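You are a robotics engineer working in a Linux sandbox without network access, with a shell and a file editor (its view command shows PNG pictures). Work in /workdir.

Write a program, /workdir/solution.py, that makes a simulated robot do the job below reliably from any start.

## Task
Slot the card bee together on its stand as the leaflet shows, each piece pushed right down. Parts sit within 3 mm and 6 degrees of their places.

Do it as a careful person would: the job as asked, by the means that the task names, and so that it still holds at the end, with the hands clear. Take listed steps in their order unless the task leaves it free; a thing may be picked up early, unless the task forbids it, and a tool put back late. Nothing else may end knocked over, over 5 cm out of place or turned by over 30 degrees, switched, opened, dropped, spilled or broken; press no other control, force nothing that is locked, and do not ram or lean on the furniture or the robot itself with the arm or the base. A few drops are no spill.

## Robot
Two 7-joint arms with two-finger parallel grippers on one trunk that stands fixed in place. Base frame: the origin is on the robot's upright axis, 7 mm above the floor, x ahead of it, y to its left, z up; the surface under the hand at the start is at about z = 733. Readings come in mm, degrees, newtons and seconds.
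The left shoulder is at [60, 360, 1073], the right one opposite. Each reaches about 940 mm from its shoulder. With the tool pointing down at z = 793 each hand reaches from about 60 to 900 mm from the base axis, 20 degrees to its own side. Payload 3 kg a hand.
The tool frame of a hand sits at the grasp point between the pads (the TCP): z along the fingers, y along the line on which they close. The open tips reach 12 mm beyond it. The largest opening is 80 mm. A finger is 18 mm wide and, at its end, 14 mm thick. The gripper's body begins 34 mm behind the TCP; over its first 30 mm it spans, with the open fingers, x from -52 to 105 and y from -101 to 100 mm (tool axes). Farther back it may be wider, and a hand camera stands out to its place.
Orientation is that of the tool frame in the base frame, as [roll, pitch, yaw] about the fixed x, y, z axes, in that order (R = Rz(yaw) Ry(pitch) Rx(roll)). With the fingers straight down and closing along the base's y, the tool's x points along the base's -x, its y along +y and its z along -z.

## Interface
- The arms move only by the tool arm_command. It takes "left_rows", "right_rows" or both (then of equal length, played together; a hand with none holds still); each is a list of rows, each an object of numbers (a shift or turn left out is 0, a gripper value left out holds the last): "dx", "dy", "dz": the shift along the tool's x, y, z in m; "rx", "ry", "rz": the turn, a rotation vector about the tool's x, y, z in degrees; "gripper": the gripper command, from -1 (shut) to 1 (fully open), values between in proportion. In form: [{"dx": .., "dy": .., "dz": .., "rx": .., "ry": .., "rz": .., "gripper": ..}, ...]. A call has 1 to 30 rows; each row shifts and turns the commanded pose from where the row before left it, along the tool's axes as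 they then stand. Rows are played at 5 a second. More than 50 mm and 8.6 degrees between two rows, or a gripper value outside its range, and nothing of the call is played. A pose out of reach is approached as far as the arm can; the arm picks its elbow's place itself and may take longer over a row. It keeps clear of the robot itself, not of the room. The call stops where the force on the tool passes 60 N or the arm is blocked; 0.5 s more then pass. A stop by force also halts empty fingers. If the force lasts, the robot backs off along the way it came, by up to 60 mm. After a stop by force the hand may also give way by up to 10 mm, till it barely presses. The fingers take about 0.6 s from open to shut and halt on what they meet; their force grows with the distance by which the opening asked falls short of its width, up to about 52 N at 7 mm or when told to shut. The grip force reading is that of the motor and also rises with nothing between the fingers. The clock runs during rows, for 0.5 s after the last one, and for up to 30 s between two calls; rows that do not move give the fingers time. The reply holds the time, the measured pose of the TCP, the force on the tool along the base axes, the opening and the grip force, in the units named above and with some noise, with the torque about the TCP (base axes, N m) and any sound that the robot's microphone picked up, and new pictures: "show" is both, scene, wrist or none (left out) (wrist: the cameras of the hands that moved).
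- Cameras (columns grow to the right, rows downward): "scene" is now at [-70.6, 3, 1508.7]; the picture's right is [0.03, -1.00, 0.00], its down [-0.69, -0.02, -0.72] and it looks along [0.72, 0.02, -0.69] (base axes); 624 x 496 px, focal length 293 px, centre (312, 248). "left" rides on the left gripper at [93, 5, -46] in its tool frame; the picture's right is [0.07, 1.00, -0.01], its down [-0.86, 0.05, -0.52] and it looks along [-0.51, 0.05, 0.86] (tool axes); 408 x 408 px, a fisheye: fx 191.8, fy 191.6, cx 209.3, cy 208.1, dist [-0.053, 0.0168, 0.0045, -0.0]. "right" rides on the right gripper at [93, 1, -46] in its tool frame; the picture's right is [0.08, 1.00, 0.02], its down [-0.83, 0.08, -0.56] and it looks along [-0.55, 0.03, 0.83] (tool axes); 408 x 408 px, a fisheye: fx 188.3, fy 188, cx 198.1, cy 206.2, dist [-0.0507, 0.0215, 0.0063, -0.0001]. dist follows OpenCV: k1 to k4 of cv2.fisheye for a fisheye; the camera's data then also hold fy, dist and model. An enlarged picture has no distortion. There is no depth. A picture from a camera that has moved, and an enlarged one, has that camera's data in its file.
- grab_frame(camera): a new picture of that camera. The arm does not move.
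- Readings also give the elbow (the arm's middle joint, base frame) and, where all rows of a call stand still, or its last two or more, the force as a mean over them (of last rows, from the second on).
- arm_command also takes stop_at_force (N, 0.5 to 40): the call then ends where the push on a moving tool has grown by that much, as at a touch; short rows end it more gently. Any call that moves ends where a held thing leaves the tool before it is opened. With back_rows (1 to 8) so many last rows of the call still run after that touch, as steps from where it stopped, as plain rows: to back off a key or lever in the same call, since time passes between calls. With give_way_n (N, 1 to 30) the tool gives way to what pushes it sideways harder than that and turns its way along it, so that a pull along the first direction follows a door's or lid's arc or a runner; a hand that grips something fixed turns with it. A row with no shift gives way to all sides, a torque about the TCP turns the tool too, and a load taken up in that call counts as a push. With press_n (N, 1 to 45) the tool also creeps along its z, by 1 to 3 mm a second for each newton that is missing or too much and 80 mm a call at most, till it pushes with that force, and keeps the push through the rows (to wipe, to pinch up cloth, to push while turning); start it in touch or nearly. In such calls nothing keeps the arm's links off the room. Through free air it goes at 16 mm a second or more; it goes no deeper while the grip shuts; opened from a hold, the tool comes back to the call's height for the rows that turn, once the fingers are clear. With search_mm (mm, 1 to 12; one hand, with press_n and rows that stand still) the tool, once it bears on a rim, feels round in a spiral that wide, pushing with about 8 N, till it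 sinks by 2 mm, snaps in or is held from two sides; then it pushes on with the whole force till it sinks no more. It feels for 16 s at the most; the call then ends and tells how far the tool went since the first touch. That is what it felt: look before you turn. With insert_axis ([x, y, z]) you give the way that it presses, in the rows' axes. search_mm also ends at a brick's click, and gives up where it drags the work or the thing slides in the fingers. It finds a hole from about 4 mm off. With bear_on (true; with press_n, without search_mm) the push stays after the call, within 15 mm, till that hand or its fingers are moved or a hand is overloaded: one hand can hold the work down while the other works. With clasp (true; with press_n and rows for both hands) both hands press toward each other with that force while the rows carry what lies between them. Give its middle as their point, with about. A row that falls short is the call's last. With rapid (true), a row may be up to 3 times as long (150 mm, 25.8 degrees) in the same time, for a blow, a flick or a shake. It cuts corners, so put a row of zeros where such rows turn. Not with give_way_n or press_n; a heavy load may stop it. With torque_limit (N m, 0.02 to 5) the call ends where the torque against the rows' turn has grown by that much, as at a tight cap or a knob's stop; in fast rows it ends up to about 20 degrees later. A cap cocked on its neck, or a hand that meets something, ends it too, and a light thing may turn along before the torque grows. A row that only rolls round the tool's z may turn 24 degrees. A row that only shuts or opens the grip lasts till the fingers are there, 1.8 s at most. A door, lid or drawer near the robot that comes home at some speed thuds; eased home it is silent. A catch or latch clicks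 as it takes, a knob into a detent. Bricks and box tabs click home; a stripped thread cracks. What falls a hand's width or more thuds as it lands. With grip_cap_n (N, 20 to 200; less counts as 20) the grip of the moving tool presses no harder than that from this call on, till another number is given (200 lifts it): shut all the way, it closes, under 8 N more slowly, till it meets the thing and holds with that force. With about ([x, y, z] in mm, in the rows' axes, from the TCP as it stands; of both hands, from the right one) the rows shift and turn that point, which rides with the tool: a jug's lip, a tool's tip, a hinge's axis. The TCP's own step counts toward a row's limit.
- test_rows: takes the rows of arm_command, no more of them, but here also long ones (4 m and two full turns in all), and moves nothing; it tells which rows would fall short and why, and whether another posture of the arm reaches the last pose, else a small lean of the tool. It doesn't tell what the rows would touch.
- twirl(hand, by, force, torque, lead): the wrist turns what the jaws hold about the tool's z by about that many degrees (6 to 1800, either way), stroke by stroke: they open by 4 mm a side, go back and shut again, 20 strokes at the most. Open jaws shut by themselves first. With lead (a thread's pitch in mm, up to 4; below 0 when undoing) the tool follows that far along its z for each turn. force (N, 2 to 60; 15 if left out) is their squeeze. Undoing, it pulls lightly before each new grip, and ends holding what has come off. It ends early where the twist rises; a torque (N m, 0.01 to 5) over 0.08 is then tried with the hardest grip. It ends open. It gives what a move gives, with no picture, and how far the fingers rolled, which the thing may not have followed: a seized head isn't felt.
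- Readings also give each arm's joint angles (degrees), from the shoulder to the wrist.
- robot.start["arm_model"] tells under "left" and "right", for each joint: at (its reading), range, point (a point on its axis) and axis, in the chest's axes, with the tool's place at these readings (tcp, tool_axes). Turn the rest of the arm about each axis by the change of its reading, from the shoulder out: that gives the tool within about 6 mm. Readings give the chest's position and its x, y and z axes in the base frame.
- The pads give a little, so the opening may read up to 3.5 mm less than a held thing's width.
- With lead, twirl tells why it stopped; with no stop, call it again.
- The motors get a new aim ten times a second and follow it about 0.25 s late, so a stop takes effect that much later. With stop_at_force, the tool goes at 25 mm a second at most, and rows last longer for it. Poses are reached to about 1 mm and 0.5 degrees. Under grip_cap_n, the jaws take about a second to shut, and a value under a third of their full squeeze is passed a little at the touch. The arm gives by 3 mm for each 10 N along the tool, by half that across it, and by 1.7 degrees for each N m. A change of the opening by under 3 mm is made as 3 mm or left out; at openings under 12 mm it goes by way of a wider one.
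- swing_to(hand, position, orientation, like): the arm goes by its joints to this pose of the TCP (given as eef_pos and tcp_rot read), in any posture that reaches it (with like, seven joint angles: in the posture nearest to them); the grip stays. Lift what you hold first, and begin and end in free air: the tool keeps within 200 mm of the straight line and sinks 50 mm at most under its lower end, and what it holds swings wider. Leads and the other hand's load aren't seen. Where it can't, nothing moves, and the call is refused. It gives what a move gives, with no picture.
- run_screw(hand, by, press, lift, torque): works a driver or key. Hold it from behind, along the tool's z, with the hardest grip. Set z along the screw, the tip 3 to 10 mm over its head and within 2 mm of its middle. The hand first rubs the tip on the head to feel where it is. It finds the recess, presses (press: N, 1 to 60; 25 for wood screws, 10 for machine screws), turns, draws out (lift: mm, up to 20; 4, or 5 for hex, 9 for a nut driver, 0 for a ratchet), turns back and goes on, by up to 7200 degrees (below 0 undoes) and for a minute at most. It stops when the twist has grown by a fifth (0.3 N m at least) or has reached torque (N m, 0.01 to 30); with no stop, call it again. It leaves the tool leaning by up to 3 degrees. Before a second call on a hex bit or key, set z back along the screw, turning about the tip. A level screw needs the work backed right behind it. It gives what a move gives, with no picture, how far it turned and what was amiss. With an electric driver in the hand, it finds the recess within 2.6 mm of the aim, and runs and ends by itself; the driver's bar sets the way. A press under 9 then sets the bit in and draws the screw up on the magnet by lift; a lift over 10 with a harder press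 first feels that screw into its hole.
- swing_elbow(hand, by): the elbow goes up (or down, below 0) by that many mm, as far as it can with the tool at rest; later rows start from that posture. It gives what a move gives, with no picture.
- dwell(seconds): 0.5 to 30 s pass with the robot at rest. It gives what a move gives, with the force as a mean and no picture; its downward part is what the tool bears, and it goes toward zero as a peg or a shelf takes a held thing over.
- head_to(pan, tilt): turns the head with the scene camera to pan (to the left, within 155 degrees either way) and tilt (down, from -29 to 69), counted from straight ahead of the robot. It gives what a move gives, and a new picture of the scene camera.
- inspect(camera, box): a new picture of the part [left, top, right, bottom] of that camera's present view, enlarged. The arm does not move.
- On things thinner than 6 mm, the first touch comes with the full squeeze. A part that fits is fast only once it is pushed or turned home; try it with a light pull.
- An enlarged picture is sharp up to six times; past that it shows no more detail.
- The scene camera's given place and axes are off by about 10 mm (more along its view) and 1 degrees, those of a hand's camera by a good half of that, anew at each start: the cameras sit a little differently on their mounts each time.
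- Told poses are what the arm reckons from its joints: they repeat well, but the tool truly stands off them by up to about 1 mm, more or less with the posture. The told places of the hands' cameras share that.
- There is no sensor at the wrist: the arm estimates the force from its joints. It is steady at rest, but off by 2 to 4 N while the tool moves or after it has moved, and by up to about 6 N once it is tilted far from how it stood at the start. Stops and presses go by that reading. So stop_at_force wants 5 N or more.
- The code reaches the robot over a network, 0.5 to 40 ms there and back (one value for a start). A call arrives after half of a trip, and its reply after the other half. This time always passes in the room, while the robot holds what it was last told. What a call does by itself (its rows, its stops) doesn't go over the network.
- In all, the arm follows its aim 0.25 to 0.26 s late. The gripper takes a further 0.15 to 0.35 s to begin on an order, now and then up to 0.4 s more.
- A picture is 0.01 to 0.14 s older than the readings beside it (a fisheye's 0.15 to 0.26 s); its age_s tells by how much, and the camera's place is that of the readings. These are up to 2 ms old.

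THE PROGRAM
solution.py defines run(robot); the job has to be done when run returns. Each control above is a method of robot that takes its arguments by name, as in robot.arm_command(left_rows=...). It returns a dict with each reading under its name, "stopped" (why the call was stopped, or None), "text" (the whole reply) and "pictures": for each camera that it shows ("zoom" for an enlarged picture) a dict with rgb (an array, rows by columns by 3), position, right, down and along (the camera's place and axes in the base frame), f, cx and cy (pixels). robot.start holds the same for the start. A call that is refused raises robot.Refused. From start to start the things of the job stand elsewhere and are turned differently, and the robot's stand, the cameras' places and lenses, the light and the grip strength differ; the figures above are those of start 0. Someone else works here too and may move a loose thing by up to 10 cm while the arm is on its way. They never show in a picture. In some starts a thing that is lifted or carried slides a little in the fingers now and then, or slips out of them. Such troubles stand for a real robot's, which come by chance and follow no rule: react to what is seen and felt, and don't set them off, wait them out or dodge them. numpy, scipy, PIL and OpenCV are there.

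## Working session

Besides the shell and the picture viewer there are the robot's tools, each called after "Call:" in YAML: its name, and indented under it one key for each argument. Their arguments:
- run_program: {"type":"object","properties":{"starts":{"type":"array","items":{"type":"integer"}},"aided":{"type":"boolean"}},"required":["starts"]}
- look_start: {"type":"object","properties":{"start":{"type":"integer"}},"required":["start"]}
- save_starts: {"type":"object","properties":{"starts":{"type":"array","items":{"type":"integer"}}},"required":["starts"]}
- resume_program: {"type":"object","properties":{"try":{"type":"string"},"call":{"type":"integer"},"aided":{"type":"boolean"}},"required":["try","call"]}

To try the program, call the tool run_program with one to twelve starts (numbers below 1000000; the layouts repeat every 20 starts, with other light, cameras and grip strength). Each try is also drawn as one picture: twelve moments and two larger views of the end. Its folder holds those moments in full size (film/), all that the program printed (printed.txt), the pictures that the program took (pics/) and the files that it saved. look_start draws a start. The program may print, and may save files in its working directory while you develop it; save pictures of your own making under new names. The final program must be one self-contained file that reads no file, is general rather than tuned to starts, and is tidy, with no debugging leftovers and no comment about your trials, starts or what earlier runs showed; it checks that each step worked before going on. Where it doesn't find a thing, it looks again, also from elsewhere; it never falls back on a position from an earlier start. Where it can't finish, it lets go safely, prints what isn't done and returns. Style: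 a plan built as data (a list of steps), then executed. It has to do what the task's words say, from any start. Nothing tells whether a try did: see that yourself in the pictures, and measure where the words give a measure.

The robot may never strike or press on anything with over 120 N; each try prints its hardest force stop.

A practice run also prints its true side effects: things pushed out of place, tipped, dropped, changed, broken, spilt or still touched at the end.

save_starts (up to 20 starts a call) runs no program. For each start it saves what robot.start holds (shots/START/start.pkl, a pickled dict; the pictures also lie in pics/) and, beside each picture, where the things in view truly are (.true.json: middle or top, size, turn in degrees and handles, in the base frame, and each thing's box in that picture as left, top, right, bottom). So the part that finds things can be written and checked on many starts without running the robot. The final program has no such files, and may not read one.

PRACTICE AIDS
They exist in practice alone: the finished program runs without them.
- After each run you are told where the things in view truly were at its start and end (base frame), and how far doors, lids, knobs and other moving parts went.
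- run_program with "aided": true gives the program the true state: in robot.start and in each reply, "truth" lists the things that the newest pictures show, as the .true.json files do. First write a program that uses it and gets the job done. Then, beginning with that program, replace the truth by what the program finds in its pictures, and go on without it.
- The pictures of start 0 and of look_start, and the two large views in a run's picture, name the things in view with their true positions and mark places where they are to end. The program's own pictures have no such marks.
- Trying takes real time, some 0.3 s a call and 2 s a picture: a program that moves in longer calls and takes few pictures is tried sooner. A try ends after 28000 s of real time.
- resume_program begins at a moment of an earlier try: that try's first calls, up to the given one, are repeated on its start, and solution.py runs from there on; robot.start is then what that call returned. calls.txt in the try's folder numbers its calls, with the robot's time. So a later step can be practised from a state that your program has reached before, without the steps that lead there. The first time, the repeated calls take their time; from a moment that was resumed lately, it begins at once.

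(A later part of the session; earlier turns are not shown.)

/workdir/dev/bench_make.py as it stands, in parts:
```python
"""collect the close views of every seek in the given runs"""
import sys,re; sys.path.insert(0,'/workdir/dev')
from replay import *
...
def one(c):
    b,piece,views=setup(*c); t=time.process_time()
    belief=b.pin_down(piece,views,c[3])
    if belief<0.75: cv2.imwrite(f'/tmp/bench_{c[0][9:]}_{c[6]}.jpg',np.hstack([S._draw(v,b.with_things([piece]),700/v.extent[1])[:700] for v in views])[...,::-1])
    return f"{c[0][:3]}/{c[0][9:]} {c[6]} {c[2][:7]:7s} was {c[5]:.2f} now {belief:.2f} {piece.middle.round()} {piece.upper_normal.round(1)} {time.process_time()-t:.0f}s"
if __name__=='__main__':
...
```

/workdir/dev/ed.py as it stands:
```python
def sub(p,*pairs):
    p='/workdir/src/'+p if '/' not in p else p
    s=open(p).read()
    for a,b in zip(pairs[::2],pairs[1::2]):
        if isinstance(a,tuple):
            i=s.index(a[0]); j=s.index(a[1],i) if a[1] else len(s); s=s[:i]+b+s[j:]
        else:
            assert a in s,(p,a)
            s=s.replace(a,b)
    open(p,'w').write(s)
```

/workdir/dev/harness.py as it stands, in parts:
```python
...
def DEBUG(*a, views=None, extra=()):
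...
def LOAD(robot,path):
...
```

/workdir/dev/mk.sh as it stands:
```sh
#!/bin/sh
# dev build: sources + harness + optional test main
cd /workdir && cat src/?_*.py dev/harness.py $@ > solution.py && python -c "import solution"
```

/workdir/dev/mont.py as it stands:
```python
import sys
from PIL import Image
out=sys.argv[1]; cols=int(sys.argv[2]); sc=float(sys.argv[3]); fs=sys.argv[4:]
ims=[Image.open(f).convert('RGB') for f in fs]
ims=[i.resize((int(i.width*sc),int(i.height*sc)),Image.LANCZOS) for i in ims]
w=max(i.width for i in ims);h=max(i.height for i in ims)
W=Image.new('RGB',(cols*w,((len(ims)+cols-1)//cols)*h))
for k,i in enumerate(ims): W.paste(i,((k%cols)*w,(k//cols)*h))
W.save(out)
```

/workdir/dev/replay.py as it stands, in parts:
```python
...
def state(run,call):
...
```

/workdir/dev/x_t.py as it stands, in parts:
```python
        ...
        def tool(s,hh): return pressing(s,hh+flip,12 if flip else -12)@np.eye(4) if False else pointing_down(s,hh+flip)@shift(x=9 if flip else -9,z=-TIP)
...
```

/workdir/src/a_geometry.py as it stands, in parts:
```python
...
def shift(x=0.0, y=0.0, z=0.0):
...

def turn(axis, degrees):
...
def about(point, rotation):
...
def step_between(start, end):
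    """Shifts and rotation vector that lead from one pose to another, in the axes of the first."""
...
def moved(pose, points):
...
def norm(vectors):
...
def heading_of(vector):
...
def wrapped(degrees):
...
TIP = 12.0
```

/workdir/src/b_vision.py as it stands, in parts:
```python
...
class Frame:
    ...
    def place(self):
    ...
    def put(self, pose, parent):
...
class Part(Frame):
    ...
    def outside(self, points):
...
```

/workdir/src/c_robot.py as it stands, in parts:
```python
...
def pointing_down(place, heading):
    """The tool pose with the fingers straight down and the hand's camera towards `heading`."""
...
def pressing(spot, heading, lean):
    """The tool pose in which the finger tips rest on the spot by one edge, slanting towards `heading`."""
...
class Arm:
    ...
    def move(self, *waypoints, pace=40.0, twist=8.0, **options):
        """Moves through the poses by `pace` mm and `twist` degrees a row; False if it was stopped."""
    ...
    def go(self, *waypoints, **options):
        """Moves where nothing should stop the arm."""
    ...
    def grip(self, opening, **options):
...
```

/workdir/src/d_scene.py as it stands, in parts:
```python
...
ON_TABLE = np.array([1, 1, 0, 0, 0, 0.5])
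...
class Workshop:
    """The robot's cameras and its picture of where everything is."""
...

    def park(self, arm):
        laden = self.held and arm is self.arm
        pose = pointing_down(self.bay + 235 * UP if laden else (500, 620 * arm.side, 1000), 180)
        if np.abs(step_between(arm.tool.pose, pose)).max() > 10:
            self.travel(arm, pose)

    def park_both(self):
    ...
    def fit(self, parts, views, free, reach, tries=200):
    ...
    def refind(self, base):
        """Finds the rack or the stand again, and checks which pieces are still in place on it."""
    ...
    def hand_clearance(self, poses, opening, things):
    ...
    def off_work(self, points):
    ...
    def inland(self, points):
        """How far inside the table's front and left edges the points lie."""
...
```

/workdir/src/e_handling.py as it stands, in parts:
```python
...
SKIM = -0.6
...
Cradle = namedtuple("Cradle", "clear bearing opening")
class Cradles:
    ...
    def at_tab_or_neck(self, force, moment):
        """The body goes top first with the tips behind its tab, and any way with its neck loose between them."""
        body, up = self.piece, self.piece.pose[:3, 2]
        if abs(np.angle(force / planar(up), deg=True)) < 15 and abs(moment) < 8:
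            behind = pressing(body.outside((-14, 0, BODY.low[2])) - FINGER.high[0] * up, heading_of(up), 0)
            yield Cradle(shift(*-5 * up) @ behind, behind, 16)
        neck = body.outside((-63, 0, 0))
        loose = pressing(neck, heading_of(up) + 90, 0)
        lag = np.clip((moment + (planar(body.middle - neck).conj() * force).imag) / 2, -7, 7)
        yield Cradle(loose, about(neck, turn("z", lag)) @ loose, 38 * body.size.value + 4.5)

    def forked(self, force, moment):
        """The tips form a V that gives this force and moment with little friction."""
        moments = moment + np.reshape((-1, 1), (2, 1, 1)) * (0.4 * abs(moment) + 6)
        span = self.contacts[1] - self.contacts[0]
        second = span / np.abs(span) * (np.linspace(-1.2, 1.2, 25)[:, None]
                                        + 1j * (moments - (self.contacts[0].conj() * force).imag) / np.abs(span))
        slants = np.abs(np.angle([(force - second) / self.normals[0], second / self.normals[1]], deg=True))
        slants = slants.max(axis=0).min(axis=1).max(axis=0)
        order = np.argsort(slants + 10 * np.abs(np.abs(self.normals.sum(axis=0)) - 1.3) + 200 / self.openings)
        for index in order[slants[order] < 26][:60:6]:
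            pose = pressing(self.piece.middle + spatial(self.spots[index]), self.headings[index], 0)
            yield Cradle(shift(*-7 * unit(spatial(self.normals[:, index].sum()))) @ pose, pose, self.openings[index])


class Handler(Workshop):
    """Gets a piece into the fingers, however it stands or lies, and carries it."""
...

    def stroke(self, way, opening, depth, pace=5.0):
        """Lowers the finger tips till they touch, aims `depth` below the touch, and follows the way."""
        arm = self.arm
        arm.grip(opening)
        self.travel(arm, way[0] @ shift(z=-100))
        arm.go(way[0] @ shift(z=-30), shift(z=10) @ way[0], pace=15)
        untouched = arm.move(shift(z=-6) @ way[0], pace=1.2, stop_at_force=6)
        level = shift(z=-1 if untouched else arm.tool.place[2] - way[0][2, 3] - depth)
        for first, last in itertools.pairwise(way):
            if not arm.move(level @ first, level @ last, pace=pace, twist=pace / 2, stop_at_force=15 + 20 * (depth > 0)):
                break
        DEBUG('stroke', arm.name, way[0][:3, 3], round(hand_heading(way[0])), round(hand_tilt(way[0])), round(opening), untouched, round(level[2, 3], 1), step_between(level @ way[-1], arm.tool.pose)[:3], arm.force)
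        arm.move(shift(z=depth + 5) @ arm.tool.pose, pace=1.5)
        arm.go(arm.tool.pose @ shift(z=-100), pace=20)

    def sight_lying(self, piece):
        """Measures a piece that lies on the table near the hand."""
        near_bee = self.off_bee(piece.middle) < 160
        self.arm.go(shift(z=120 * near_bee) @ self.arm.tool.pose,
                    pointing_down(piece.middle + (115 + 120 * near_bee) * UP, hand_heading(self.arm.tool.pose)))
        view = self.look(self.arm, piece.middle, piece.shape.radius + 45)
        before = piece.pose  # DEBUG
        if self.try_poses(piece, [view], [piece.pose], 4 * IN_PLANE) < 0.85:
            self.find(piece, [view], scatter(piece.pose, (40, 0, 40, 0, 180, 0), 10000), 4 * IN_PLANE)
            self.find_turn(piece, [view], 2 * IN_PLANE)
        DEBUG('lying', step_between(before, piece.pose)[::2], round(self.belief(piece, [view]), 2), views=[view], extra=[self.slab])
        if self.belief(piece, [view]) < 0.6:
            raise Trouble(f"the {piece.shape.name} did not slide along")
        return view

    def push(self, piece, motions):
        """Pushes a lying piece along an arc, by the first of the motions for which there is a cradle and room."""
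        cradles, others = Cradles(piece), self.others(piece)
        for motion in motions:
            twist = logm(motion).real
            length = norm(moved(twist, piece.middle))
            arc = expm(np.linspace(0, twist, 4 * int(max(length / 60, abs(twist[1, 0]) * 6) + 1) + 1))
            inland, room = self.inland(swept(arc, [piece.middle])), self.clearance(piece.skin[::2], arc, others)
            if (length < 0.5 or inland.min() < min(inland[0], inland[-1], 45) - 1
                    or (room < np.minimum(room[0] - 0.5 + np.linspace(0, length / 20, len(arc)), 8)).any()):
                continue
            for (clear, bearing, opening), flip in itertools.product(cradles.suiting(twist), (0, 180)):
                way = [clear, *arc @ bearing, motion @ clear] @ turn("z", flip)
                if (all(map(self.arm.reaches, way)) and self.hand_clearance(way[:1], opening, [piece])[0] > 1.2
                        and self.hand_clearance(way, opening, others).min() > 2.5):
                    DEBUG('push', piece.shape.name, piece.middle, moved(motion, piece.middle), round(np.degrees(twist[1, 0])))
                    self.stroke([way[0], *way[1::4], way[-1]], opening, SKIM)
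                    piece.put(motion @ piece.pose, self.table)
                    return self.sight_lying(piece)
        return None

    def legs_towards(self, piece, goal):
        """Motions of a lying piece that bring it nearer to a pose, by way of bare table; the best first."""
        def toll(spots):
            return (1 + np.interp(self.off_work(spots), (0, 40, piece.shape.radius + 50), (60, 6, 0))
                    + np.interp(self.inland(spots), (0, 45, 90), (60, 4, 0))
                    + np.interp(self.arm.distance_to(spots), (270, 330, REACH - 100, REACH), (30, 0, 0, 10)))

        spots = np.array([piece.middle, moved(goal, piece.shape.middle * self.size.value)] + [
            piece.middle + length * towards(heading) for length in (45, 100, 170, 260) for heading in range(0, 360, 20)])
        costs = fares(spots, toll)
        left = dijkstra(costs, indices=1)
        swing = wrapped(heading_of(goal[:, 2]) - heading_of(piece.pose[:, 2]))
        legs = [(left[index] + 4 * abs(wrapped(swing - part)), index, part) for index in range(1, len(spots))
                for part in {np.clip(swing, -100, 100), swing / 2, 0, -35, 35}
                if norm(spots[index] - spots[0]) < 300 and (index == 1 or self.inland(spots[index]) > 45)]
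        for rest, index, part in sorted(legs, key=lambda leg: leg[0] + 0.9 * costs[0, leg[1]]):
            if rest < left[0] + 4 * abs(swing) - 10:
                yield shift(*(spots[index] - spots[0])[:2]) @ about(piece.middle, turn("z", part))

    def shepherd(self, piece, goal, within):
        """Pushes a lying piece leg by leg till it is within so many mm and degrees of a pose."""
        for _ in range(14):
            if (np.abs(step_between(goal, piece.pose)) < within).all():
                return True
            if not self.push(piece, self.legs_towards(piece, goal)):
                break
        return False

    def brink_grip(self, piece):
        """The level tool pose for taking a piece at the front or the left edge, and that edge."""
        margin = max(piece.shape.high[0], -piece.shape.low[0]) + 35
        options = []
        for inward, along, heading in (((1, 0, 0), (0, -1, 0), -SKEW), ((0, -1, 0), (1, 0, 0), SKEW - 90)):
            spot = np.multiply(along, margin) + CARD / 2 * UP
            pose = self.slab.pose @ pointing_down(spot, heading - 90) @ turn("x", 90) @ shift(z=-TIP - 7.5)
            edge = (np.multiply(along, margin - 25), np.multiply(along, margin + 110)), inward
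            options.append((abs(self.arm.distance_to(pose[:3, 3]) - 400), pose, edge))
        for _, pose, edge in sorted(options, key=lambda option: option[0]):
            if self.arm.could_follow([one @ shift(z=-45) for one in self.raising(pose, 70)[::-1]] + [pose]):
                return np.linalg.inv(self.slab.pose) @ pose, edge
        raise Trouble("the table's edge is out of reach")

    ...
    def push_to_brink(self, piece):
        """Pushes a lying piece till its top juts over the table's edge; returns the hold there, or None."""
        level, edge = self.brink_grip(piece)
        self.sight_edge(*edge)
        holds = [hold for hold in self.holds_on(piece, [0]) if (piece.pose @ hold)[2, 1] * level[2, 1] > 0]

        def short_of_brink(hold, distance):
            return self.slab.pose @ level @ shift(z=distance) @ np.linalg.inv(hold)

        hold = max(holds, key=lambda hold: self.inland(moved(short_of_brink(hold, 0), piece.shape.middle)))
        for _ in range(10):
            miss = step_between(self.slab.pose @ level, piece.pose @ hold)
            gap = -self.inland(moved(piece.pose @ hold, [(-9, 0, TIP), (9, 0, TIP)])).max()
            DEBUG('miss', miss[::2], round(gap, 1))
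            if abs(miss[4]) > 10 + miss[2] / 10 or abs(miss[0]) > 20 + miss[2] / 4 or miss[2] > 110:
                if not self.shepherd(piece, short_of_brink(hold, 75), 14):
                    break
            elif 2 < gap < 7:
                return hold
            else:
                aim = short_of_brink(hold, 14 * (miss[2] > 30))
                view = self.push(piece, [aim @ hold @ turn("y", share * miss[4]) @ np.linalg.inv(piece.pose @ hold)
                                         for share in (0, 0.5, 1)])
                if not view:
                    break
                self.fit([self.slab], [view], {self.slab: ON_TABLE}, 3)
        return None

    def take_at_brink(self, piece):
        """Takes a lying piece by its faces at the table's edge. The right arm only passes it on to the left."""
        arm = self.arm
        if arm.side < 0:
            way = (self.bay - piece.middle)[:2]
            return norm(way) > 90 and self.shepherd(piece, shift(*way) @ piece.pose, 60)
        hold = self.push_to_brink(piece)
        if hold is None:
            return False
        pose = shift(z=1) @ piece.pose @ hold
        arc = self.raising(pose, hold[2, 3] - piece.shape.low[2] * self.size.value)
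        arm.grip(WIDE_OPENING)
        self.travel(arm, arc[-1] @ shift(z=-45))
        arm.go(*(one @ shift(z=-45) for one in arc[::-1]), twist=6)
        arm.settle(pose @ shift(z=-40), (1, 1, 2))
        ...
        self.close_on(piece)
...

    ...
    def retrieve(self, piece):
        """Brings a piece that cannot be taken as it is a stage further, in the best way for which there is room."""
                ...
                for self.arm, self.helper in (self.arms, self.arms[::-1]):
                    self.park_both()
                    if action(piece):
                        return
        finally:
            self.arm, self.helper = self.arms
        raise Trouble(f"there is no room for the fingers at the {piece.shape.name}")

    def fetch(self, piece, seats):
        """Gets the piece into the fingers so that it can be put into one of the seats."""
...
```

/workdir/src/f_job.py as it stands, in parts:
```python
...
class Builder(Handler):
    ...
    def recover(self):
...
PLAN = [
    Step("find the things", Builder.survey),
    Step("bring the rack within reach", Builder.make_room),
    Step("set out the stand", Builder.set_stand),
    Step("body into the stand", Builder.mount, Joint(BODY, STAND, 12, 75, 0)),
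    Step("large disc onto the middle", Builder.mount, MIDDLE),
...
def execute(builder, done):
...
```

View /tmp/cr.png

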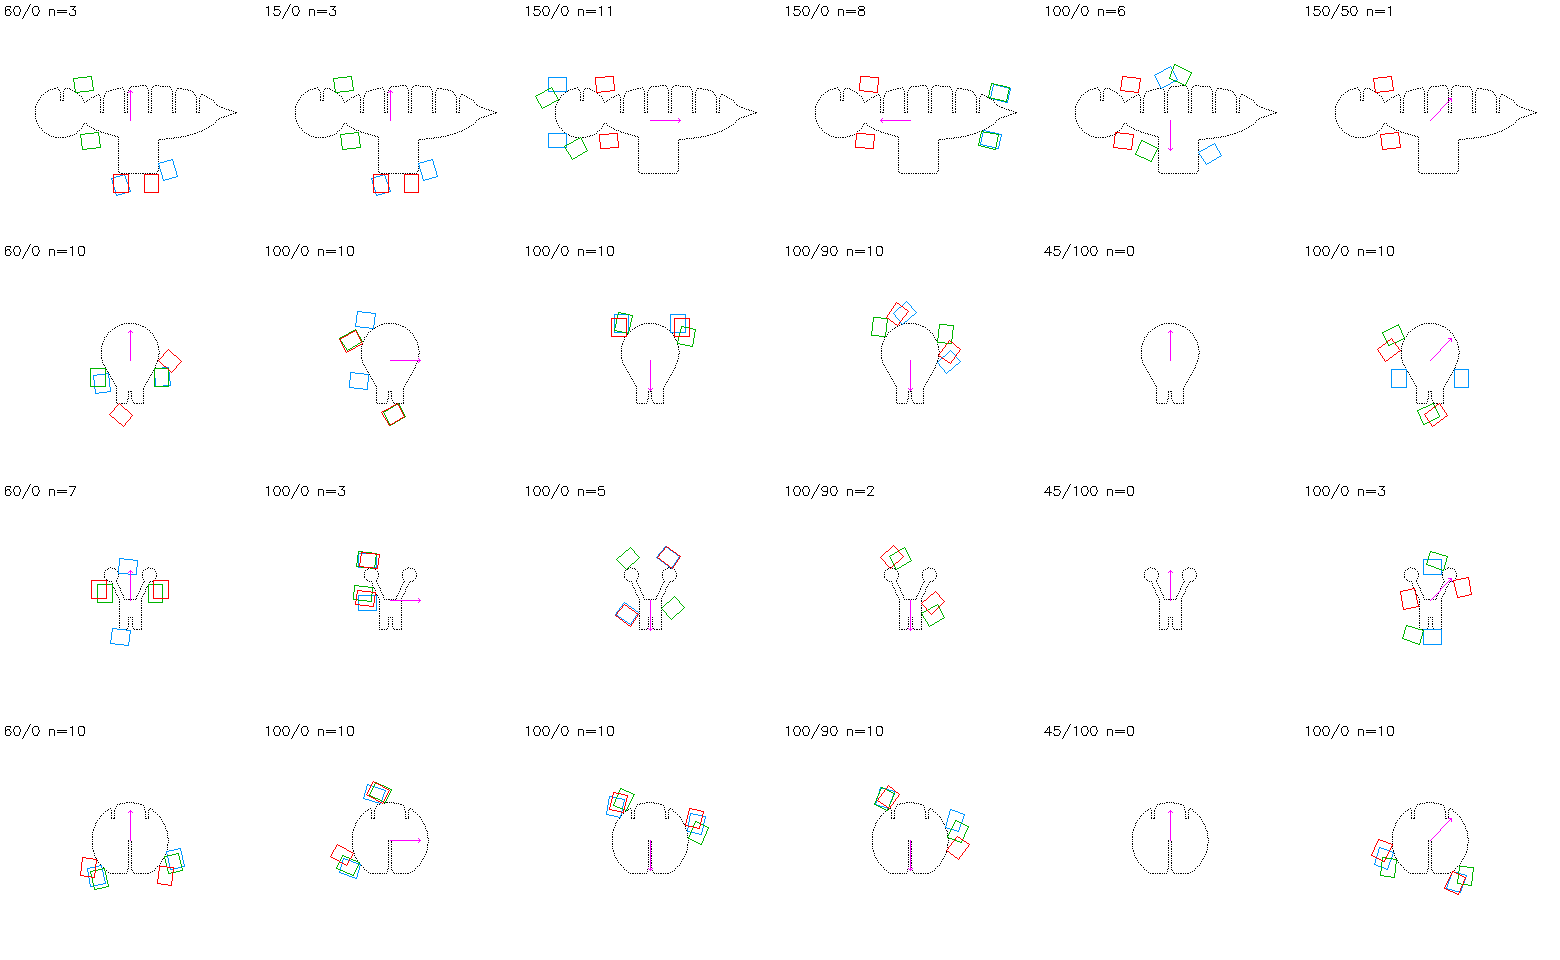

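```bash
cd /workdir && export OMP_NUM_THREADS=1 && python - <<'E'
import sys; sys.path.insert(0,'dev')
from ed import sub
sub('e_handling.py','body.outside((-63, 0, 0))','body.outside((-62, 0, 0))',
('        legs = [(left[index]','    def shepherd'),
'''        legs = [(left[index] + 2 * abs(wrapped(swing - part)), index, part) for index in range(1, len(spots))
                for part in {np.clip(swing, -100, 100), swing / 2, 0, -35, 35}
                if norm(spots[index] - spots[0]) < 300 and (index == 1 or self.inland(spots[index]) > 45)]
        for rest, index, part in sorted(legs, key=lambda leg: leg[0] + 0.75 * costs[0, leg[1]]):
            if rest < left[0] + 2 * abs(swing) + 100:
                yield shift(*(spots[index] - spots[0])[:2]) @ about(piece.middle, turn("z", part))

''')
E
sh dev/mk.sh
cat > /tmp/t4.py <<'E'
"""dry run of the pushing plans: the piece follows exactly"""
import sys,time; sys.path.insert(0,'/workdir/dev')
from replay import *
b,f=state(sys.argv[1],int(sys.argv[2]))
for a in b.arms: a.joints=[0]*7
out=[]
S.DEBUG=lambda *a,**k: out.append(b.arm.name[0].upper()*(b.arm.side<0)+(f'{a[3][0]:.0f},{a[3][1]:.0f}/{a[4]}' if a[0]=='push' else f'slide{a[2]}')) if a[0] in('push','slide') else None
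Handler.sight_lying=lambda s,p: True
Handler.sight_edge=lambda s,*a: None
Workshop.fit=lambda *a,**k: None
class Done(Exception): pass
def close(s,p): raise Done()
Handler.close_on=close
rnd=np.random.default_rng(int(sys.argv[3]))
print('slab',b.slab.place,'rack',b.rack.place,'stand',b.stand.place)
for piece in [b.pieces[int(i)] for i in sys.argv[4]]:
    was=piece.local,piece.parent
    if piece not in b.things: b.things.append(piece)
    while True:
        p=np.array([rnd.uniform(300,650),rnd.uniform(-350,400),b.table.place[2]+1.5])
        piece.put(shift(*p)@turn('z',rnd.uniform(0,360))@turn('x',rnd.choice([-90,90]))@shift(*-piece.shape.middle),b.table)
        if b.inland(p)>30 and 0<b.off_work(piece.skin).min()<40: break
    out.clear(); t=time.process_time(); g=b.off_work(piece.skin).min(); r='stuck'
    try:
        for _ in range(6): b.retrieve(piece); out.append('|')
    except Trouble as e: r=e
    except Done: r='ok'; b.arm.go(pointing_down((400,500,1000),180))
    print(piece.shape.name[:6],p[:2].round(),round(g),r,f'{time.process_time()-t:.0f}s',*out)
    piece.local,piece.parent=was
    if piece.parent is b.table: b.things.remove(piece)
E
python /tmp/t4.py 021_start108 118 0 222222220033467;  python /tmp/t4.py 021_start110 144 1 222222220033467
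```

```text
slab [321.3 602.7 736.4] rack [626.5  89.2 736.4] stand [ 460.3 -221.   736.4]
body [585. 335.] 31 ok 0s 483,504/100 476,460/56 483,504/0 469,563/0 465,577/0
body [405. -33.] 14 ok 0s 361,223/-100 491,448/-76 498,508/0 483,567/0 480,580/0
body [409.  14.] 11 ok 0s 333,78/27 356,117/27 401,373/0 483,504/0 469,563/0 465,577/0
body [425.  79.] 7 ok 1s 375,167/39 420,423/39 498,508/0 483,567/0 480,580/0
body [508. -97.] 15 ok 1s 430,-32/0 353,32/-100 398,289/-27 483,504/0 469,563/0 465,577/0
body [ 635. -238.] 30 ok 1s 659,-200/0 529,-91/0 329,76/-78 352,115/-78 397,371/0 498,508/0 483,567/0 480,580/0
body [581. 343.] 13 ok 0s 483,504/-82 469,563/0 465,577/0
body [ 625. -300.] 35 ok 2s R541,-155/0 R491,-68/0 R331,-10/0 R359,104/0 | 389,272/-100 498,508/-9 483,567/0 480,580/0
wing [ 603. -305.] 37 ok 2s R647,-288/0 R624,-249/0 R602,-210/0 R584,-112/0 R424,-54/0 R382,-38/0 R359,104/0 | 389,272/-100 405,514/-23 391,573/0 387,587/0
wing [450.  17.] 9 ok 11s 443,63/-35 393,150/-100 438,406/-23 406,514/0 391,573/0 387,587/0
feeler [562. 296.] 30 ok 0s 386,515/100 371,574/5 368,588/0
feeler [ 607. -285.] 38 ok 1s R656,-198/0 R457,-31/0 R363,3/0 R359,104/0 | 405,360/100 386,515/19 371,574/0 368,588/0
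yellow [379. -78.] 36 ok 1s 408,89/44 453,345/0 396,512/0 382,571/0 378,585/0
large  [561. 289.] 7 ok 0s 416,505/-36 402,564/0 398,577/0
small  [546. 266.] 0 ok 0s 496,352/21 389,517/0 375,577/0 371,590/0
slab [365.5 755.7 732.5] rack [707.4 231.  732.5] stand [ 560.8 -130.4  732.5]
body [409. -33.] 32 ok 0s 439,134/-52 421,232/0 467,488/0 433,578/0 377,604/0 365,609/0
body [554.  56.] 1 ok 0s 460,92/100 430,259/46 476,515/0 433,578/0 377,604/0 365,609/0
body [ 506. -332.] 25 ok 2s R412,-299/0 R378,-270/0 R386,-226/0 R431,30/0 | 423,75/-100 431,119/-77 438,163/0 431,208/0 423,252/0 468,508/0 427,565/0 371,590/0 358,596/0
body [363. -53.] 20 ok 1s 414,33/-100 431,132/-17 423,176/0 431,220/0 423,265/0 469,521/0 433,578/0 377,604/0 365,609/0
body [ 447. -271.] 35 ok 1s 397,-185/-100 442,71/-62 425,169/0 432,214/0 425,258/0 470,514/0 427,565/0 371,590/0 358,596/0
body [ 385. -157.] 29 ok 1s 432,99/-70 424,143/-70 432,187/0 424,232/0 469,488/0 433,578/0 377,604/0 365,609/0
body [432. -34.] 26 ok 0s 414,63/-100 431,161/-74 424,206/0 469,462/0 427,565/0 371,590/0 358,596/0
body [ 441. -129.] 13 ok 1s 411,37/-59 429,136/0 421,180/0 429,225/0 421,269/0 466,525/0 433,578/0 377,604/0 365,609/0
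wing [488. -12.] 2 ok 0s 458,154/81 487,321/0 442,577/0 438,657/0 382,682/0 369,688/0
wing [606. -36.] 12 ok 0s 613,10/-100 483,119/-44 437,376/0 438,657/0 382,682/0 369,688/0
feeler [ 518. -262.] 30 ok 0s 387,-152/-100 432,104/-55 477,360/0 507,527/0 440,676/0 384,702/0 372,708/0
feeler [526. 360.] 25 ok 0s 480,616/100 440,676/20 384,702/0 372,708/0
yellow [ 489. -190.] 18 ok 0s 395,-156/100 378,-57/45 508,168/0 463,424/0 441,665/0 386,691/0 373,697/0
large  [518.  24.] 27 ok 0s 473,280/-100 443,447/-28 445,644/0 389,669/0 376,675/0
small  [542. 275.] 23 ok 13s 534,319/-35 492,335/-28 447,591/0 437,674/0 382,699/0 369,705/0
```

```bash
cd /workdir && export OMP_NUM_THREADS=1 && python - <<'E'
import sys; sys.path.insert(0,'dev')
from ed import sub
sub('e_handling.py','for heading in range(0, 360, 20)])','for heading in range(0, 360, 12)])','(60, 6, 0))','(60, 4, 0))','0.75 * costs[0, leg[1]]','0.7 * costs[0, leg[1]]')
E
cat > dev/x_res.py <<'E'
def MAIN(robot):
    b,done=LOAD(robot,STATE)
    if not hasattr(b,'rack_home'):
        d=b.__dict__.pop('rack_drawn',np.zeros(3)); b.rack_home=b.rack.local[:3,3]-d; b.stand_set=True; b.searched=[]
    if STOP: del PLAN[STOP:]
    b.recover()
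    execute(b,done)
E
cat > dev/res.sh <<'E'
#!/bin/sh
# res.sh RUN CALL [STOP]
cd /workdir; (cat dev/x_res.py; echo "STATE='/workdir/runs/$1/state$2.pkl'; STOP=${3:-0}") > /tmp/x.py; sh dev/mk.sh /tmp/x.py
E
sh dev/res.sh 021_start108 118 5; python /tmp/t4.py 021_start110 144 1 22222;  ls runs/021_start108 | grep state; cat dev/lg.sh; grep -n "rack_drawn" dev/src_020/f_job.py | head -3
```

```text
slab [365.5 755.7 732.5] rack [707.4 231.  732.5] stand [ 560.8 -130.4  732.5]
body [409. -33.] 32 ok 1s 437,225/-52 464,483/0 433,578/0 377,604/0 365,609/0
body [554.  56.] 1 ok 1s 416,157/100 444,416/46 433,578/0 377,604/0 365,609/0
body [ 506. -332.] 25 ok 2s R408,-312/0 R381,-54/0 R404,100/0 | 422,269/-100 449,527/-77 427,565/0 371,590/0 358,596/0
body [363. -53.] 20 ok 1s 395,42/-100 422,300/-17 449,559/0 433,578/0 377,604/0 365,609/0
body [ 447. -271.] 35 ok 1s 420,-13/-100 437,156/-62 420,325/0 447,583/0 427,565/0 371,590/0 358,596/0
state0.pkl
state118.pkl
state137.pkl
state171.pkl
state188.pkl
state222.pkl
state239.pkl
state275.pkl
state291.pkl
state326.pkl
state341.pkl
state35.pkl
state375.pkl
state390.pkl
state425.pkl
state526.pkl
state56.pkl
state69.pkl
state83.pkl
#!/bin/sh
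# brief log: lg.sh RUN [from-call] [to-call]
grep -vE "sight \[|seated|home |take |  bee |route|changed by|odds|=====.*[^)]$| post " /workdir/runs/$1/log.txt | awk -F'|' -v a=${2:-0} -v b=${3:-99999} '$1>=a && $1<=b' | sed 's/; the commanded pose[^[]*/ /; s/stops so far: [0-9]*, the hardest at//; s/  */ /g; s/\.0,/,/g' | cut -c1-180
16:        self.rack_drawn = np.zeros(3)
29:                  & (self.off_rack(outlines + self.rack_drawn).min(axis=1) > 15))
57:        self.rack_drawn += self.rack.place - home
```

Call:
resume_program:
  try: "021_start108"
  call: 118

```text
start 108: the program ran to its end; ended at 1084 s after 568 calls; force stops 0; side effects: bee spine on the floor; picture: runs/024_start108/film.png
truly, at the start (base frame, mm): bee stand middle [627.0, -340.0, 749.0], turned -56.0 degrees; card bee body middle [716.0, -77.0, 783.0], turned -103.0 degrees; small black card disc middle [594.0, 42.0, 765.0], turned 77.0 degrees; yellow card disc middle [572.0, -29.0, 771.0], turned 74.0 degrees; large black card disc middle [592.0, 7.0, 775.0], turned 77.0 degrees; yellow card disc middle [557.0, -110.0, 771.0], turned 86.0 degrees; small black card disc middle [565.0, -80.0, 765.0], turned 77.0 degrees; card wing middle [677.0, 3.0, 780.0], turned -103.0 degrees; card wing middle [659.0, -74.0, 780.0], turned -103.0 degrees; card feeler piece middle [611.0, -175.0, 771.0], turned 77.0 degrees; bee parts rack middle [628.0, -66.0, 746.0], turned -103.0 degrees; bee leaflet middle [875.0, -352.0, 867.0], turned -95.0 degrees
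truly, at the end (base frame, mm): bee stand middle [460.0, -221.0, 749.0], turned -65.0 degrees; card bee body middle [536.0, 621.0, -4.0], turned -9.0 degrees; small black card disc middle [603.0, 200.0, 765.0], turned 72.0 degrees; yellow card disc middle [576.0, 132.0, 771.0], turned 69.0 degrees; large black card disc middle [598.0, 165.0, 775.0], turned 72.0 degrees; yellow card disc middle [555.0, 52.0, 771.0], turned 81.0 degrees; small black card disc middle [565.0, 81.0, 765.0], turned 72.0 degrees; card wing middle [683.0, 155.0, 780.0], turned -108.0 degrees; card wing middle [659.0, 80.0, 780.0], turned -108.0 degrees; card feeler piece middle [603.0, -18.0, 771.0], turned 72.0 degrees
body into the stand: the body did not slide along
body into the stand: the body was not found
body into the stand: the body was not found
body into the stand: the body was not found
body into the stand: the body was not found
body into the stand: the body was not found
body into the stand: the body was not found
body into the stand: the body was not found
Not done: body into the stand
```

```bash
cd /workdir && sh dev/lg.sh 024_start108 0 150
```

```text
17|12s refind stand [ 460. -221. 736.4] [0.93] [d001]
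27|24s refind rack [626.6 89. 736.4] [0.85, 0.81, 0.84, 0.81, 0.9, 0.88, 0.92, 0.93, 0.93] [d002]
41|43s seek body [ 552. -168. 739.4] [ 522.5 -171.1 737.6] [0, -0, 1.0] 0.7897242307662964 [d003]
51|52s edge (0, -1, 0) [-0.1 -1. 0. 0. 0. 0.8] [d005]
51|52s miss [170.8 775.4 -92.3] -262.5
53|60s push body [ 522.5 -171.1 737.9] [472.5 -84.4 737.9] 35
64|77s stroke right [ 554.8 -260.7 749.9] 150 0 30 False -2.4 [-0.3 -0.9 -0.5] [-1.9 -0.2 -1.4]
69|80s lying [ 5.3 11.6 11. ] 0.86 [d006]
69|81s push body [466.5 -99.2 737.9] [365.8 103.1 737.9] -46
81|105s stroke right [428.8 -87.7 749.9] -27 0 40 False -2.4 [ 0.1 -0.6 0.7] [-1. -0.8 0.6]
86|108s lying [ 3. 8.8 -6.3] 0.86 [d007]
98|120s refind stand [ 460.1 -220.9 736.4] [0.91] [d008]
108|130s refind rack [626.4 89.2 736.4] [0.84, 0.81, 0.86, 0.83, 0.87, 0.82, 0.93, 0.88, 0.94] [d009]
122|148s seek body [392. 96. 739.4] [359. 97.1 738.1] [0, -0, 1.0] 0.8240700364112854 [d010]
127|153s edge (0, -1, 0) [-0.1 -0.1 0. 0. 0. 0. ] [d011]
127|153s miss [261.6 471.2 -85.9] -72.7
127|153s push body [359. 97.1 737.9] [439.4 344.4 737.9] -86
143|185s stroke left [345.1 134. 749.9] 101 0 40 False -2.3 [-0.8 -0.3 0. ] [ 0.8 -1.1 1.2]
148|192s lying [ 59.9 -26.1 131.2] 0.07 [d012]
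148|192s TROUBLE the body did not slide along
148|192s ===== body into the stand (recover)
```

```bash
cd /workdir && python dev/mont.py /tmp/m.jpg 3 0.7 runs/024_start108/d006.jpg runs/024_start108/d007.jpg runs/024_start108/d012.jpg; sh dev/lg.sh 024_start108 149 330
```

```text
153|207s straighten left [-97.3, -1.6, 66.5, 130.7, 2.2, 50.2, -32.2] [-42.7, -1.3, 12.2, 131.2, 0.1, 50, -30.6]
160|217s ! arm_command {} right joints allow a turn about the tool's z of: [210, -200.0] heard: thud [408.8, -302.2, 989.3] [-1.1, 1, -0.7] 79.8
161|217s ! arm_command {} right joints allow a turn about the tool's z of: [210, -200.0] heard: thud [409.1, -301.9, 990.1] [-0.8, 0.3, -0.8] 79.8
164|220s refind stand [ 459.6 -220.9 736.4] [0.9] [d013]
169|224s straighten left [-15.3, 9, 46.9, 123.5, -9.2, 50.7, 47.2] [32.9, 5.9, -2.3, 123.7, 0.2, 50.6, 40.5]
176|232s refind rack [626.3 89.1 736.4] [0.84, 0.83, 0.84, 0.83, 0.88, 0.89, 0.94, 0.87, 0.94] [d014]
188|248s seek body [592. 176. 763.4] [366.2 333. 691.4] [-0.17, 0.23, 0.96] 0.00530540607869625 [d015]
199|257s straighten right [20.7, -2, -51.2, 131.3, -2.1, 49.9, -29.2] [-29.1, -1.2, -1.5, 131.3, -0.2, 49.8, -30.6]
200|261s seek body [ 472. -288. 739.4] [343.7 331. 717.5] [-0.37, 0.42, 0.83] 0.0 [d016]
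209|273s seek body [ 792. -472. 787.4] [352.7 328. 669.5] [0.02, -0.18, 0.98] 0.0 [d017]
212|276s TROUBLE the body was not found
212|276s ===== body into the stand (recover)
225|287s refind stand [ 460.2 -221. 736.4] [0.89] [d019]
235|296s refind rack [626.4 89.7 736.4] [0.84, 0.83, 0.83, 0.82, 0.88, 0.9, 0.94, 0.86, 0.93] [d020]
247|310s seek body [312. 448. 811.4] [140.9 487.9 827.7] [0.41, 0.12, 0.91] 0.1308288328550534 [d021]
256|322s seek body [592. 176. 763.4] [354.9 313.3 671.4] [-0.13, -0.26, 0.96] 0.0006439449882615305 [d022]
265|333s seek body [ 792. -480. 779.4] [352.3 316.5 686.9] [-0.02, 0.15, 0.99] 0.0 [d023]
268|336s TROUBLE the body was not found
268|336s ===== body into the stand (recover)
281|346s refind stand [ 460.3 -221. 736.4] [0.89] [d025]
291|356s refind rack [626.1 89.6 736.4] [0.83, 0.81, 0.84, 0.8, 0.87, 0.9, 0.94, 0.87, 0.94] [d026]
305|373s seek body [ 480. -280. 739.4] [355.8 329.1 682.1] [0.26, 0.02, 0.97] 0.0 [d027]
314|385s seek body [312. 448. 811.4] [141.6 492.7 826.5] [0.32, 0.23, 0.92] 0.11589660416173493 [d028]
323|398s seek body [ 752. -336. 811.4] [358. 317. 677.8] [0.04, -0, 1.0] 0.0 [d029]
326|403s TROUBLE the body was not found
326|403s ===== body into the stand (recover)
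```

View /tmp/m.jpg

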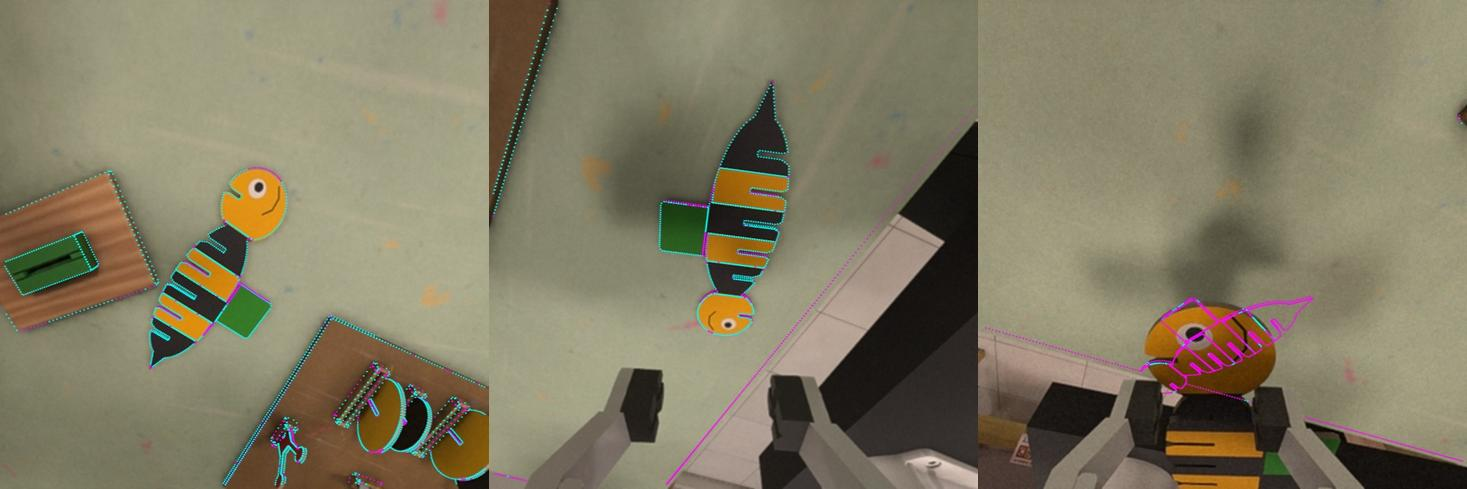

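```bash
cd /workdir && ls runs/024_start108 | head -50 | tr '\n' ' '; sed -n 255,268p runs/024_start108/calls.txt | cut -c1-200; n=$(head -266 runs/024_start108/calls.txt | tail -n +119 | grep -c inspect); echo $n; ls runs/024_start108/pics | grep zoom.png | sed -n "$((n-1)),$((n+1))p"
```

```text
calls.txt d001.jpg d002.jpg d003.jpg d004.jpg d005.jpg d006.jpg d007.jpg d008.jpg d009.jpg d010.jpg d011.jpg d012.jpg d013.jpg d014.jpg d015.jpg d016.jpg d017.jpg d018.jpg d019.jpg d020.jpg d021.jpg d022.jpg d023.jpg d024.jpg d025.jpg d026.jpg d027.jpg d028.jpg d029.jpg d030.jpg d031.jpg d032.jpg d033.jpg d034.jpg d035.jpg d036.jpg d037.jpg d038.jpg d039.jpg d040.jpg d041.jpg d042.jpg d043.jpg d044.jpg d045.jpg d046.jpg d047.jpg d048.jpg d049.jpg 255 420.5 s arm_command
256 422.6 s arm_command
257 424.8 s arm_command
258 426.9 s arm_command
259 429.0 s arm_command
260 431.1 s arm_command
261 432.4 s arm_command
262 433.5 s arm_command
263 435.0 s arm_command
264 436.1 s arm_command
265 436.8 s arm_command
266 436.8 s inspect
267 438.5 s arm_command
268 439.6 s arm_command
34
282_zoom.png
304_zoom.png
312_zoom.png
```

View /workdir/runs/024_start108/d012.jpg

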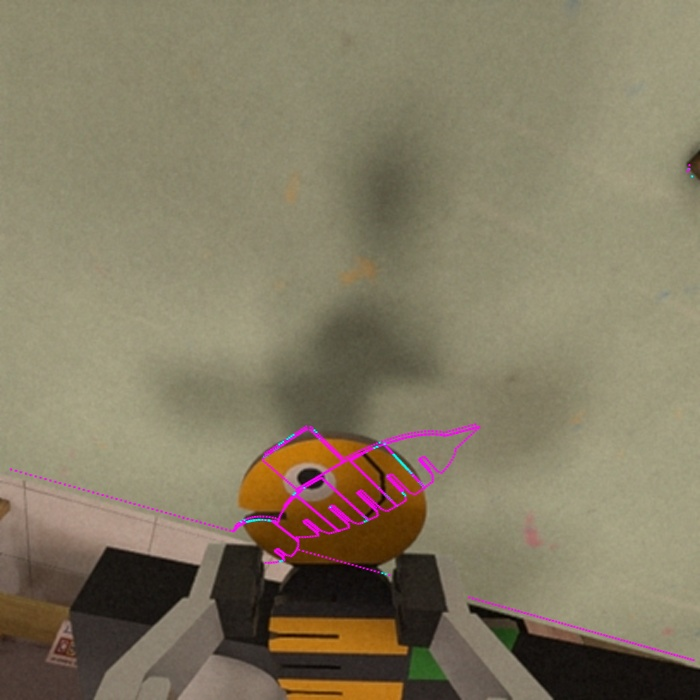

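```bash
cd /workdir && export OMP_NUM_THREADS=1 && python - <<'E'
import sys; sys.path.insert(0,'dev')
from ed import sub
sub('e_handling.py',
('        neck = body.outside','    def forked'),
'''        loose = pressing(body.outside((-62, 0, 0)), heading_of(up) + 90, 0)
        yield Cradle(loose, loose, 38 * body.size.value + 4.5)

''',
('        arm.move(shift(z=depth + 5)','    def sight_lying'),
'''        arm.grip(min(opening + widen, 80))
        arm.move(shift(z=depth + 5) @ arm.tool.pose, pace=1.5)
        arm.go(arm.tool.pose @ shift(z=-100), pace=20)

''',
'def stroke(self, way, opening, depth, pace=5.0):','def stroke(self, way, opening, depth, pace=5.0, widen=0.0):',
'''                        and self.hand_clearance(way, opening, others).min() > 2.5):''','''                        and self.hand_clearance(way, opening, others).min() > 2.5
                        and self.hand_clearance(way[-1:], opening + 16, others)[0] > 2.5):''',
'[way[0], *way[1::4], way[-1]], opening, SKIM)','[way[0], *way[1::4], way[-1]], opening, SKIM, widen=16)',
('    def shepherd','    def brink_grip'),
'''    def pass_on(self, piece):
        """Pushes a lying piece to the working arm's free place; False if it was not moved."""
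        for leg in range(12):
            way = (self.bay - piece.middle)[:2]
            if norm(way) < 70 or not self.push(piece, self.legs_towards(piece, shift(*way) @ piece.pose)):
                break
        return leg > 0

''',
('        for _ in range(10):\n            miss','    def take_at_brink'),
'''        for _ in range(24):
            miss = step_between(self.slab.pose @ level, piece.pose @ hold)
            gap = -self.inland(moved(piece.pose @ hold, [(-9, 0, TIP), (9, 0, TIP)])).max()
            DEBUG('miss', miss[::2], round(gap, 1))
            if abs(miss[4]) > 10 + miss[2] / 10 or abs(miss[0]) > 20 + miss[2] / 4 or miss[2] > 110:
                motions = self.legs_towards(piece, short_of_brink(hold, 75))
            elif 2 < gap < 7:
                return hold
            else:
                aim = short_of_brink(hold, 14 * (miss[2] > 30)) @ hold
                motions = [aim @ turn("y", share * miss[4]) @ np.linalg.inv(piece.pose @ hold) for share in (0, 0.5, 1)]
            view = self.push(piece, motions)
            if not view:
                break
            if norm(miss[:3]) < 110:
                self.fit([self.slab], [view], {self.slab: ON_TABLE}, 3)
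        return None

''',
('            way = (self.bay - piece.middle)[:2]\n            return norm','        hold = self.push_to_brink'),'            return self.pass_on(piece)\n')
sub('d_scene.py',
'''    def park(self, arm):
        laden = self.held and arm is self.arm
''','''    def park(self, arm):
        """Takes a hand out of the way; one that may hold something stays over the table."""
        laden = arm is self.arm and arm.opening < 60
''',
'''        self.park_both()
        views = self.refind(self.stand)
        if self.held:
            return
        self.arm.grip(80)
        views += self.refind(self.rack)
''','''        self.park_both()
        if self.held:
            self.refind(self.stand)
            return
        self.arm.grip(80)
        self.park(self.arm)
        views = self.refind(self.stand) + self.refind(self.rack)
''')
E
sh dev/res.sh 021_start108 118 5; python /tmp/t4.py 021_start108 118 0 222034
```

```text
slab [321.3 602.7 736.4] rack [626.5  89.2 736.4] stand [ 460.3 -221.   736.4]
body [585. 335.] 31 ok 1s 483,504/100 479,459/56 483,504/0 469,563/0 465,577/0
body [405. -33.] 14 ok 1s 356,53/-100 374,222/-76 455,470/0 498,508/0 483,567/0 480,580/0
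body [409.  14.] 11 ok 1s 360,100/0 378,270/54 483,504/0 469,563/0 465,577/0
wing [508. -97.] 23 ok 1s 372,5/-100 399,264/-27 405,514/0 391,573/0 387,587/0
feeler [ 503. -126.] 3 ok 0s 500,-82/-48 362,18/0 442,265/0 386,515/0 371,574/0 368,588/0
yellow [475. -31.] 0 ok 23s 505,-65/0 339,-29/-29 419,218/0 396,512/0 382,571/0 378,585/0
```

Call:
resume_program:
  try: "021_start108"
  call: 118

```text
start 108: the program ran to its end; ended at 4389 s after 3028 calls; force stops 0; side effects: none; picture: runs/025_start108/film.png
truly, at the start (base frame, mm): bee stand middle [627.0, -340.0, 749.0], turned -56.0 degrees; card bee body middle [716.0, -77.0, 783.0], turned -103.0 degrees; small black card disc middle [594.0, 42.0, 765.0], turned 77.0 degrees; yellow card disc middle [572.0, -29.0, 771.0], turned 74.0 degrees; large black card disc middle [592.0, 7.0, 775.0], turned 77.0 degrees; yellow card disc middle [557.0, -110.0, 771.0], turned 86.0 degrees; small black card disc middle [565.0, -80.0, 765.0], turned 77.0 degrees; card wing middle [677.0, 3.0, 780.0], turned -103.0 degrees; card wing middle [659.0, -74.0, 780.0], turned -103.0 degrees; card feeler piece middle [611.0, -175.0, 771.0], turned 77.0 degrees; bee parts rack middle [628.0, -66.0, 746.0], turned -103.0 degrees; bee leaflet middle [875.0, -352.0, 867.0], turned -95.0 degrees
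truly, at the end (base frame, mm): bee stand middle [460.0, -221.0, 749.0], turned -65.0 degrees; card bee body middle [468.0, 566.0, 736.0], turned 11.0 degrees; small black card disc middle [603.0, 200.0, 765.0], turned 72.0 degrees; yellow card disc middle [576.0, 132.0, 771.0], turned 69.0 degrees; large black card disc middle [598.0, 165.0, 775.0], turned 72.0 degrees; yellow card disc middle [555.0, 52.0, 771.0], turned 81.0 degrees; small black card disc middle [565.0, 81.0, 765.0], turned 72.0 degrees; card wing middle [683.0, 155.0, 780.0], turned -108.0 degrees; card wing middle [659.0, 80.0, 780.0], turned -108.0 degrees; card feeler piece middle [603.0, -18.0, 771.0], turned 72.0 degrees
body into the stand: the left arm was stopped on its way
body into the stand: there is no room for the fingers at the body
body into the stand: there is no room for the fingers at the body
body into the stand: there is no room for the fingers at the body
body into the stand: there is no room for the fingers at the body
body into the stand: there is no room for the fingers at the body
body into the stand: there is no room for the fingers at the body
body into the stand: there is no room for the fingers at the body
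Not done: body into the stand
```

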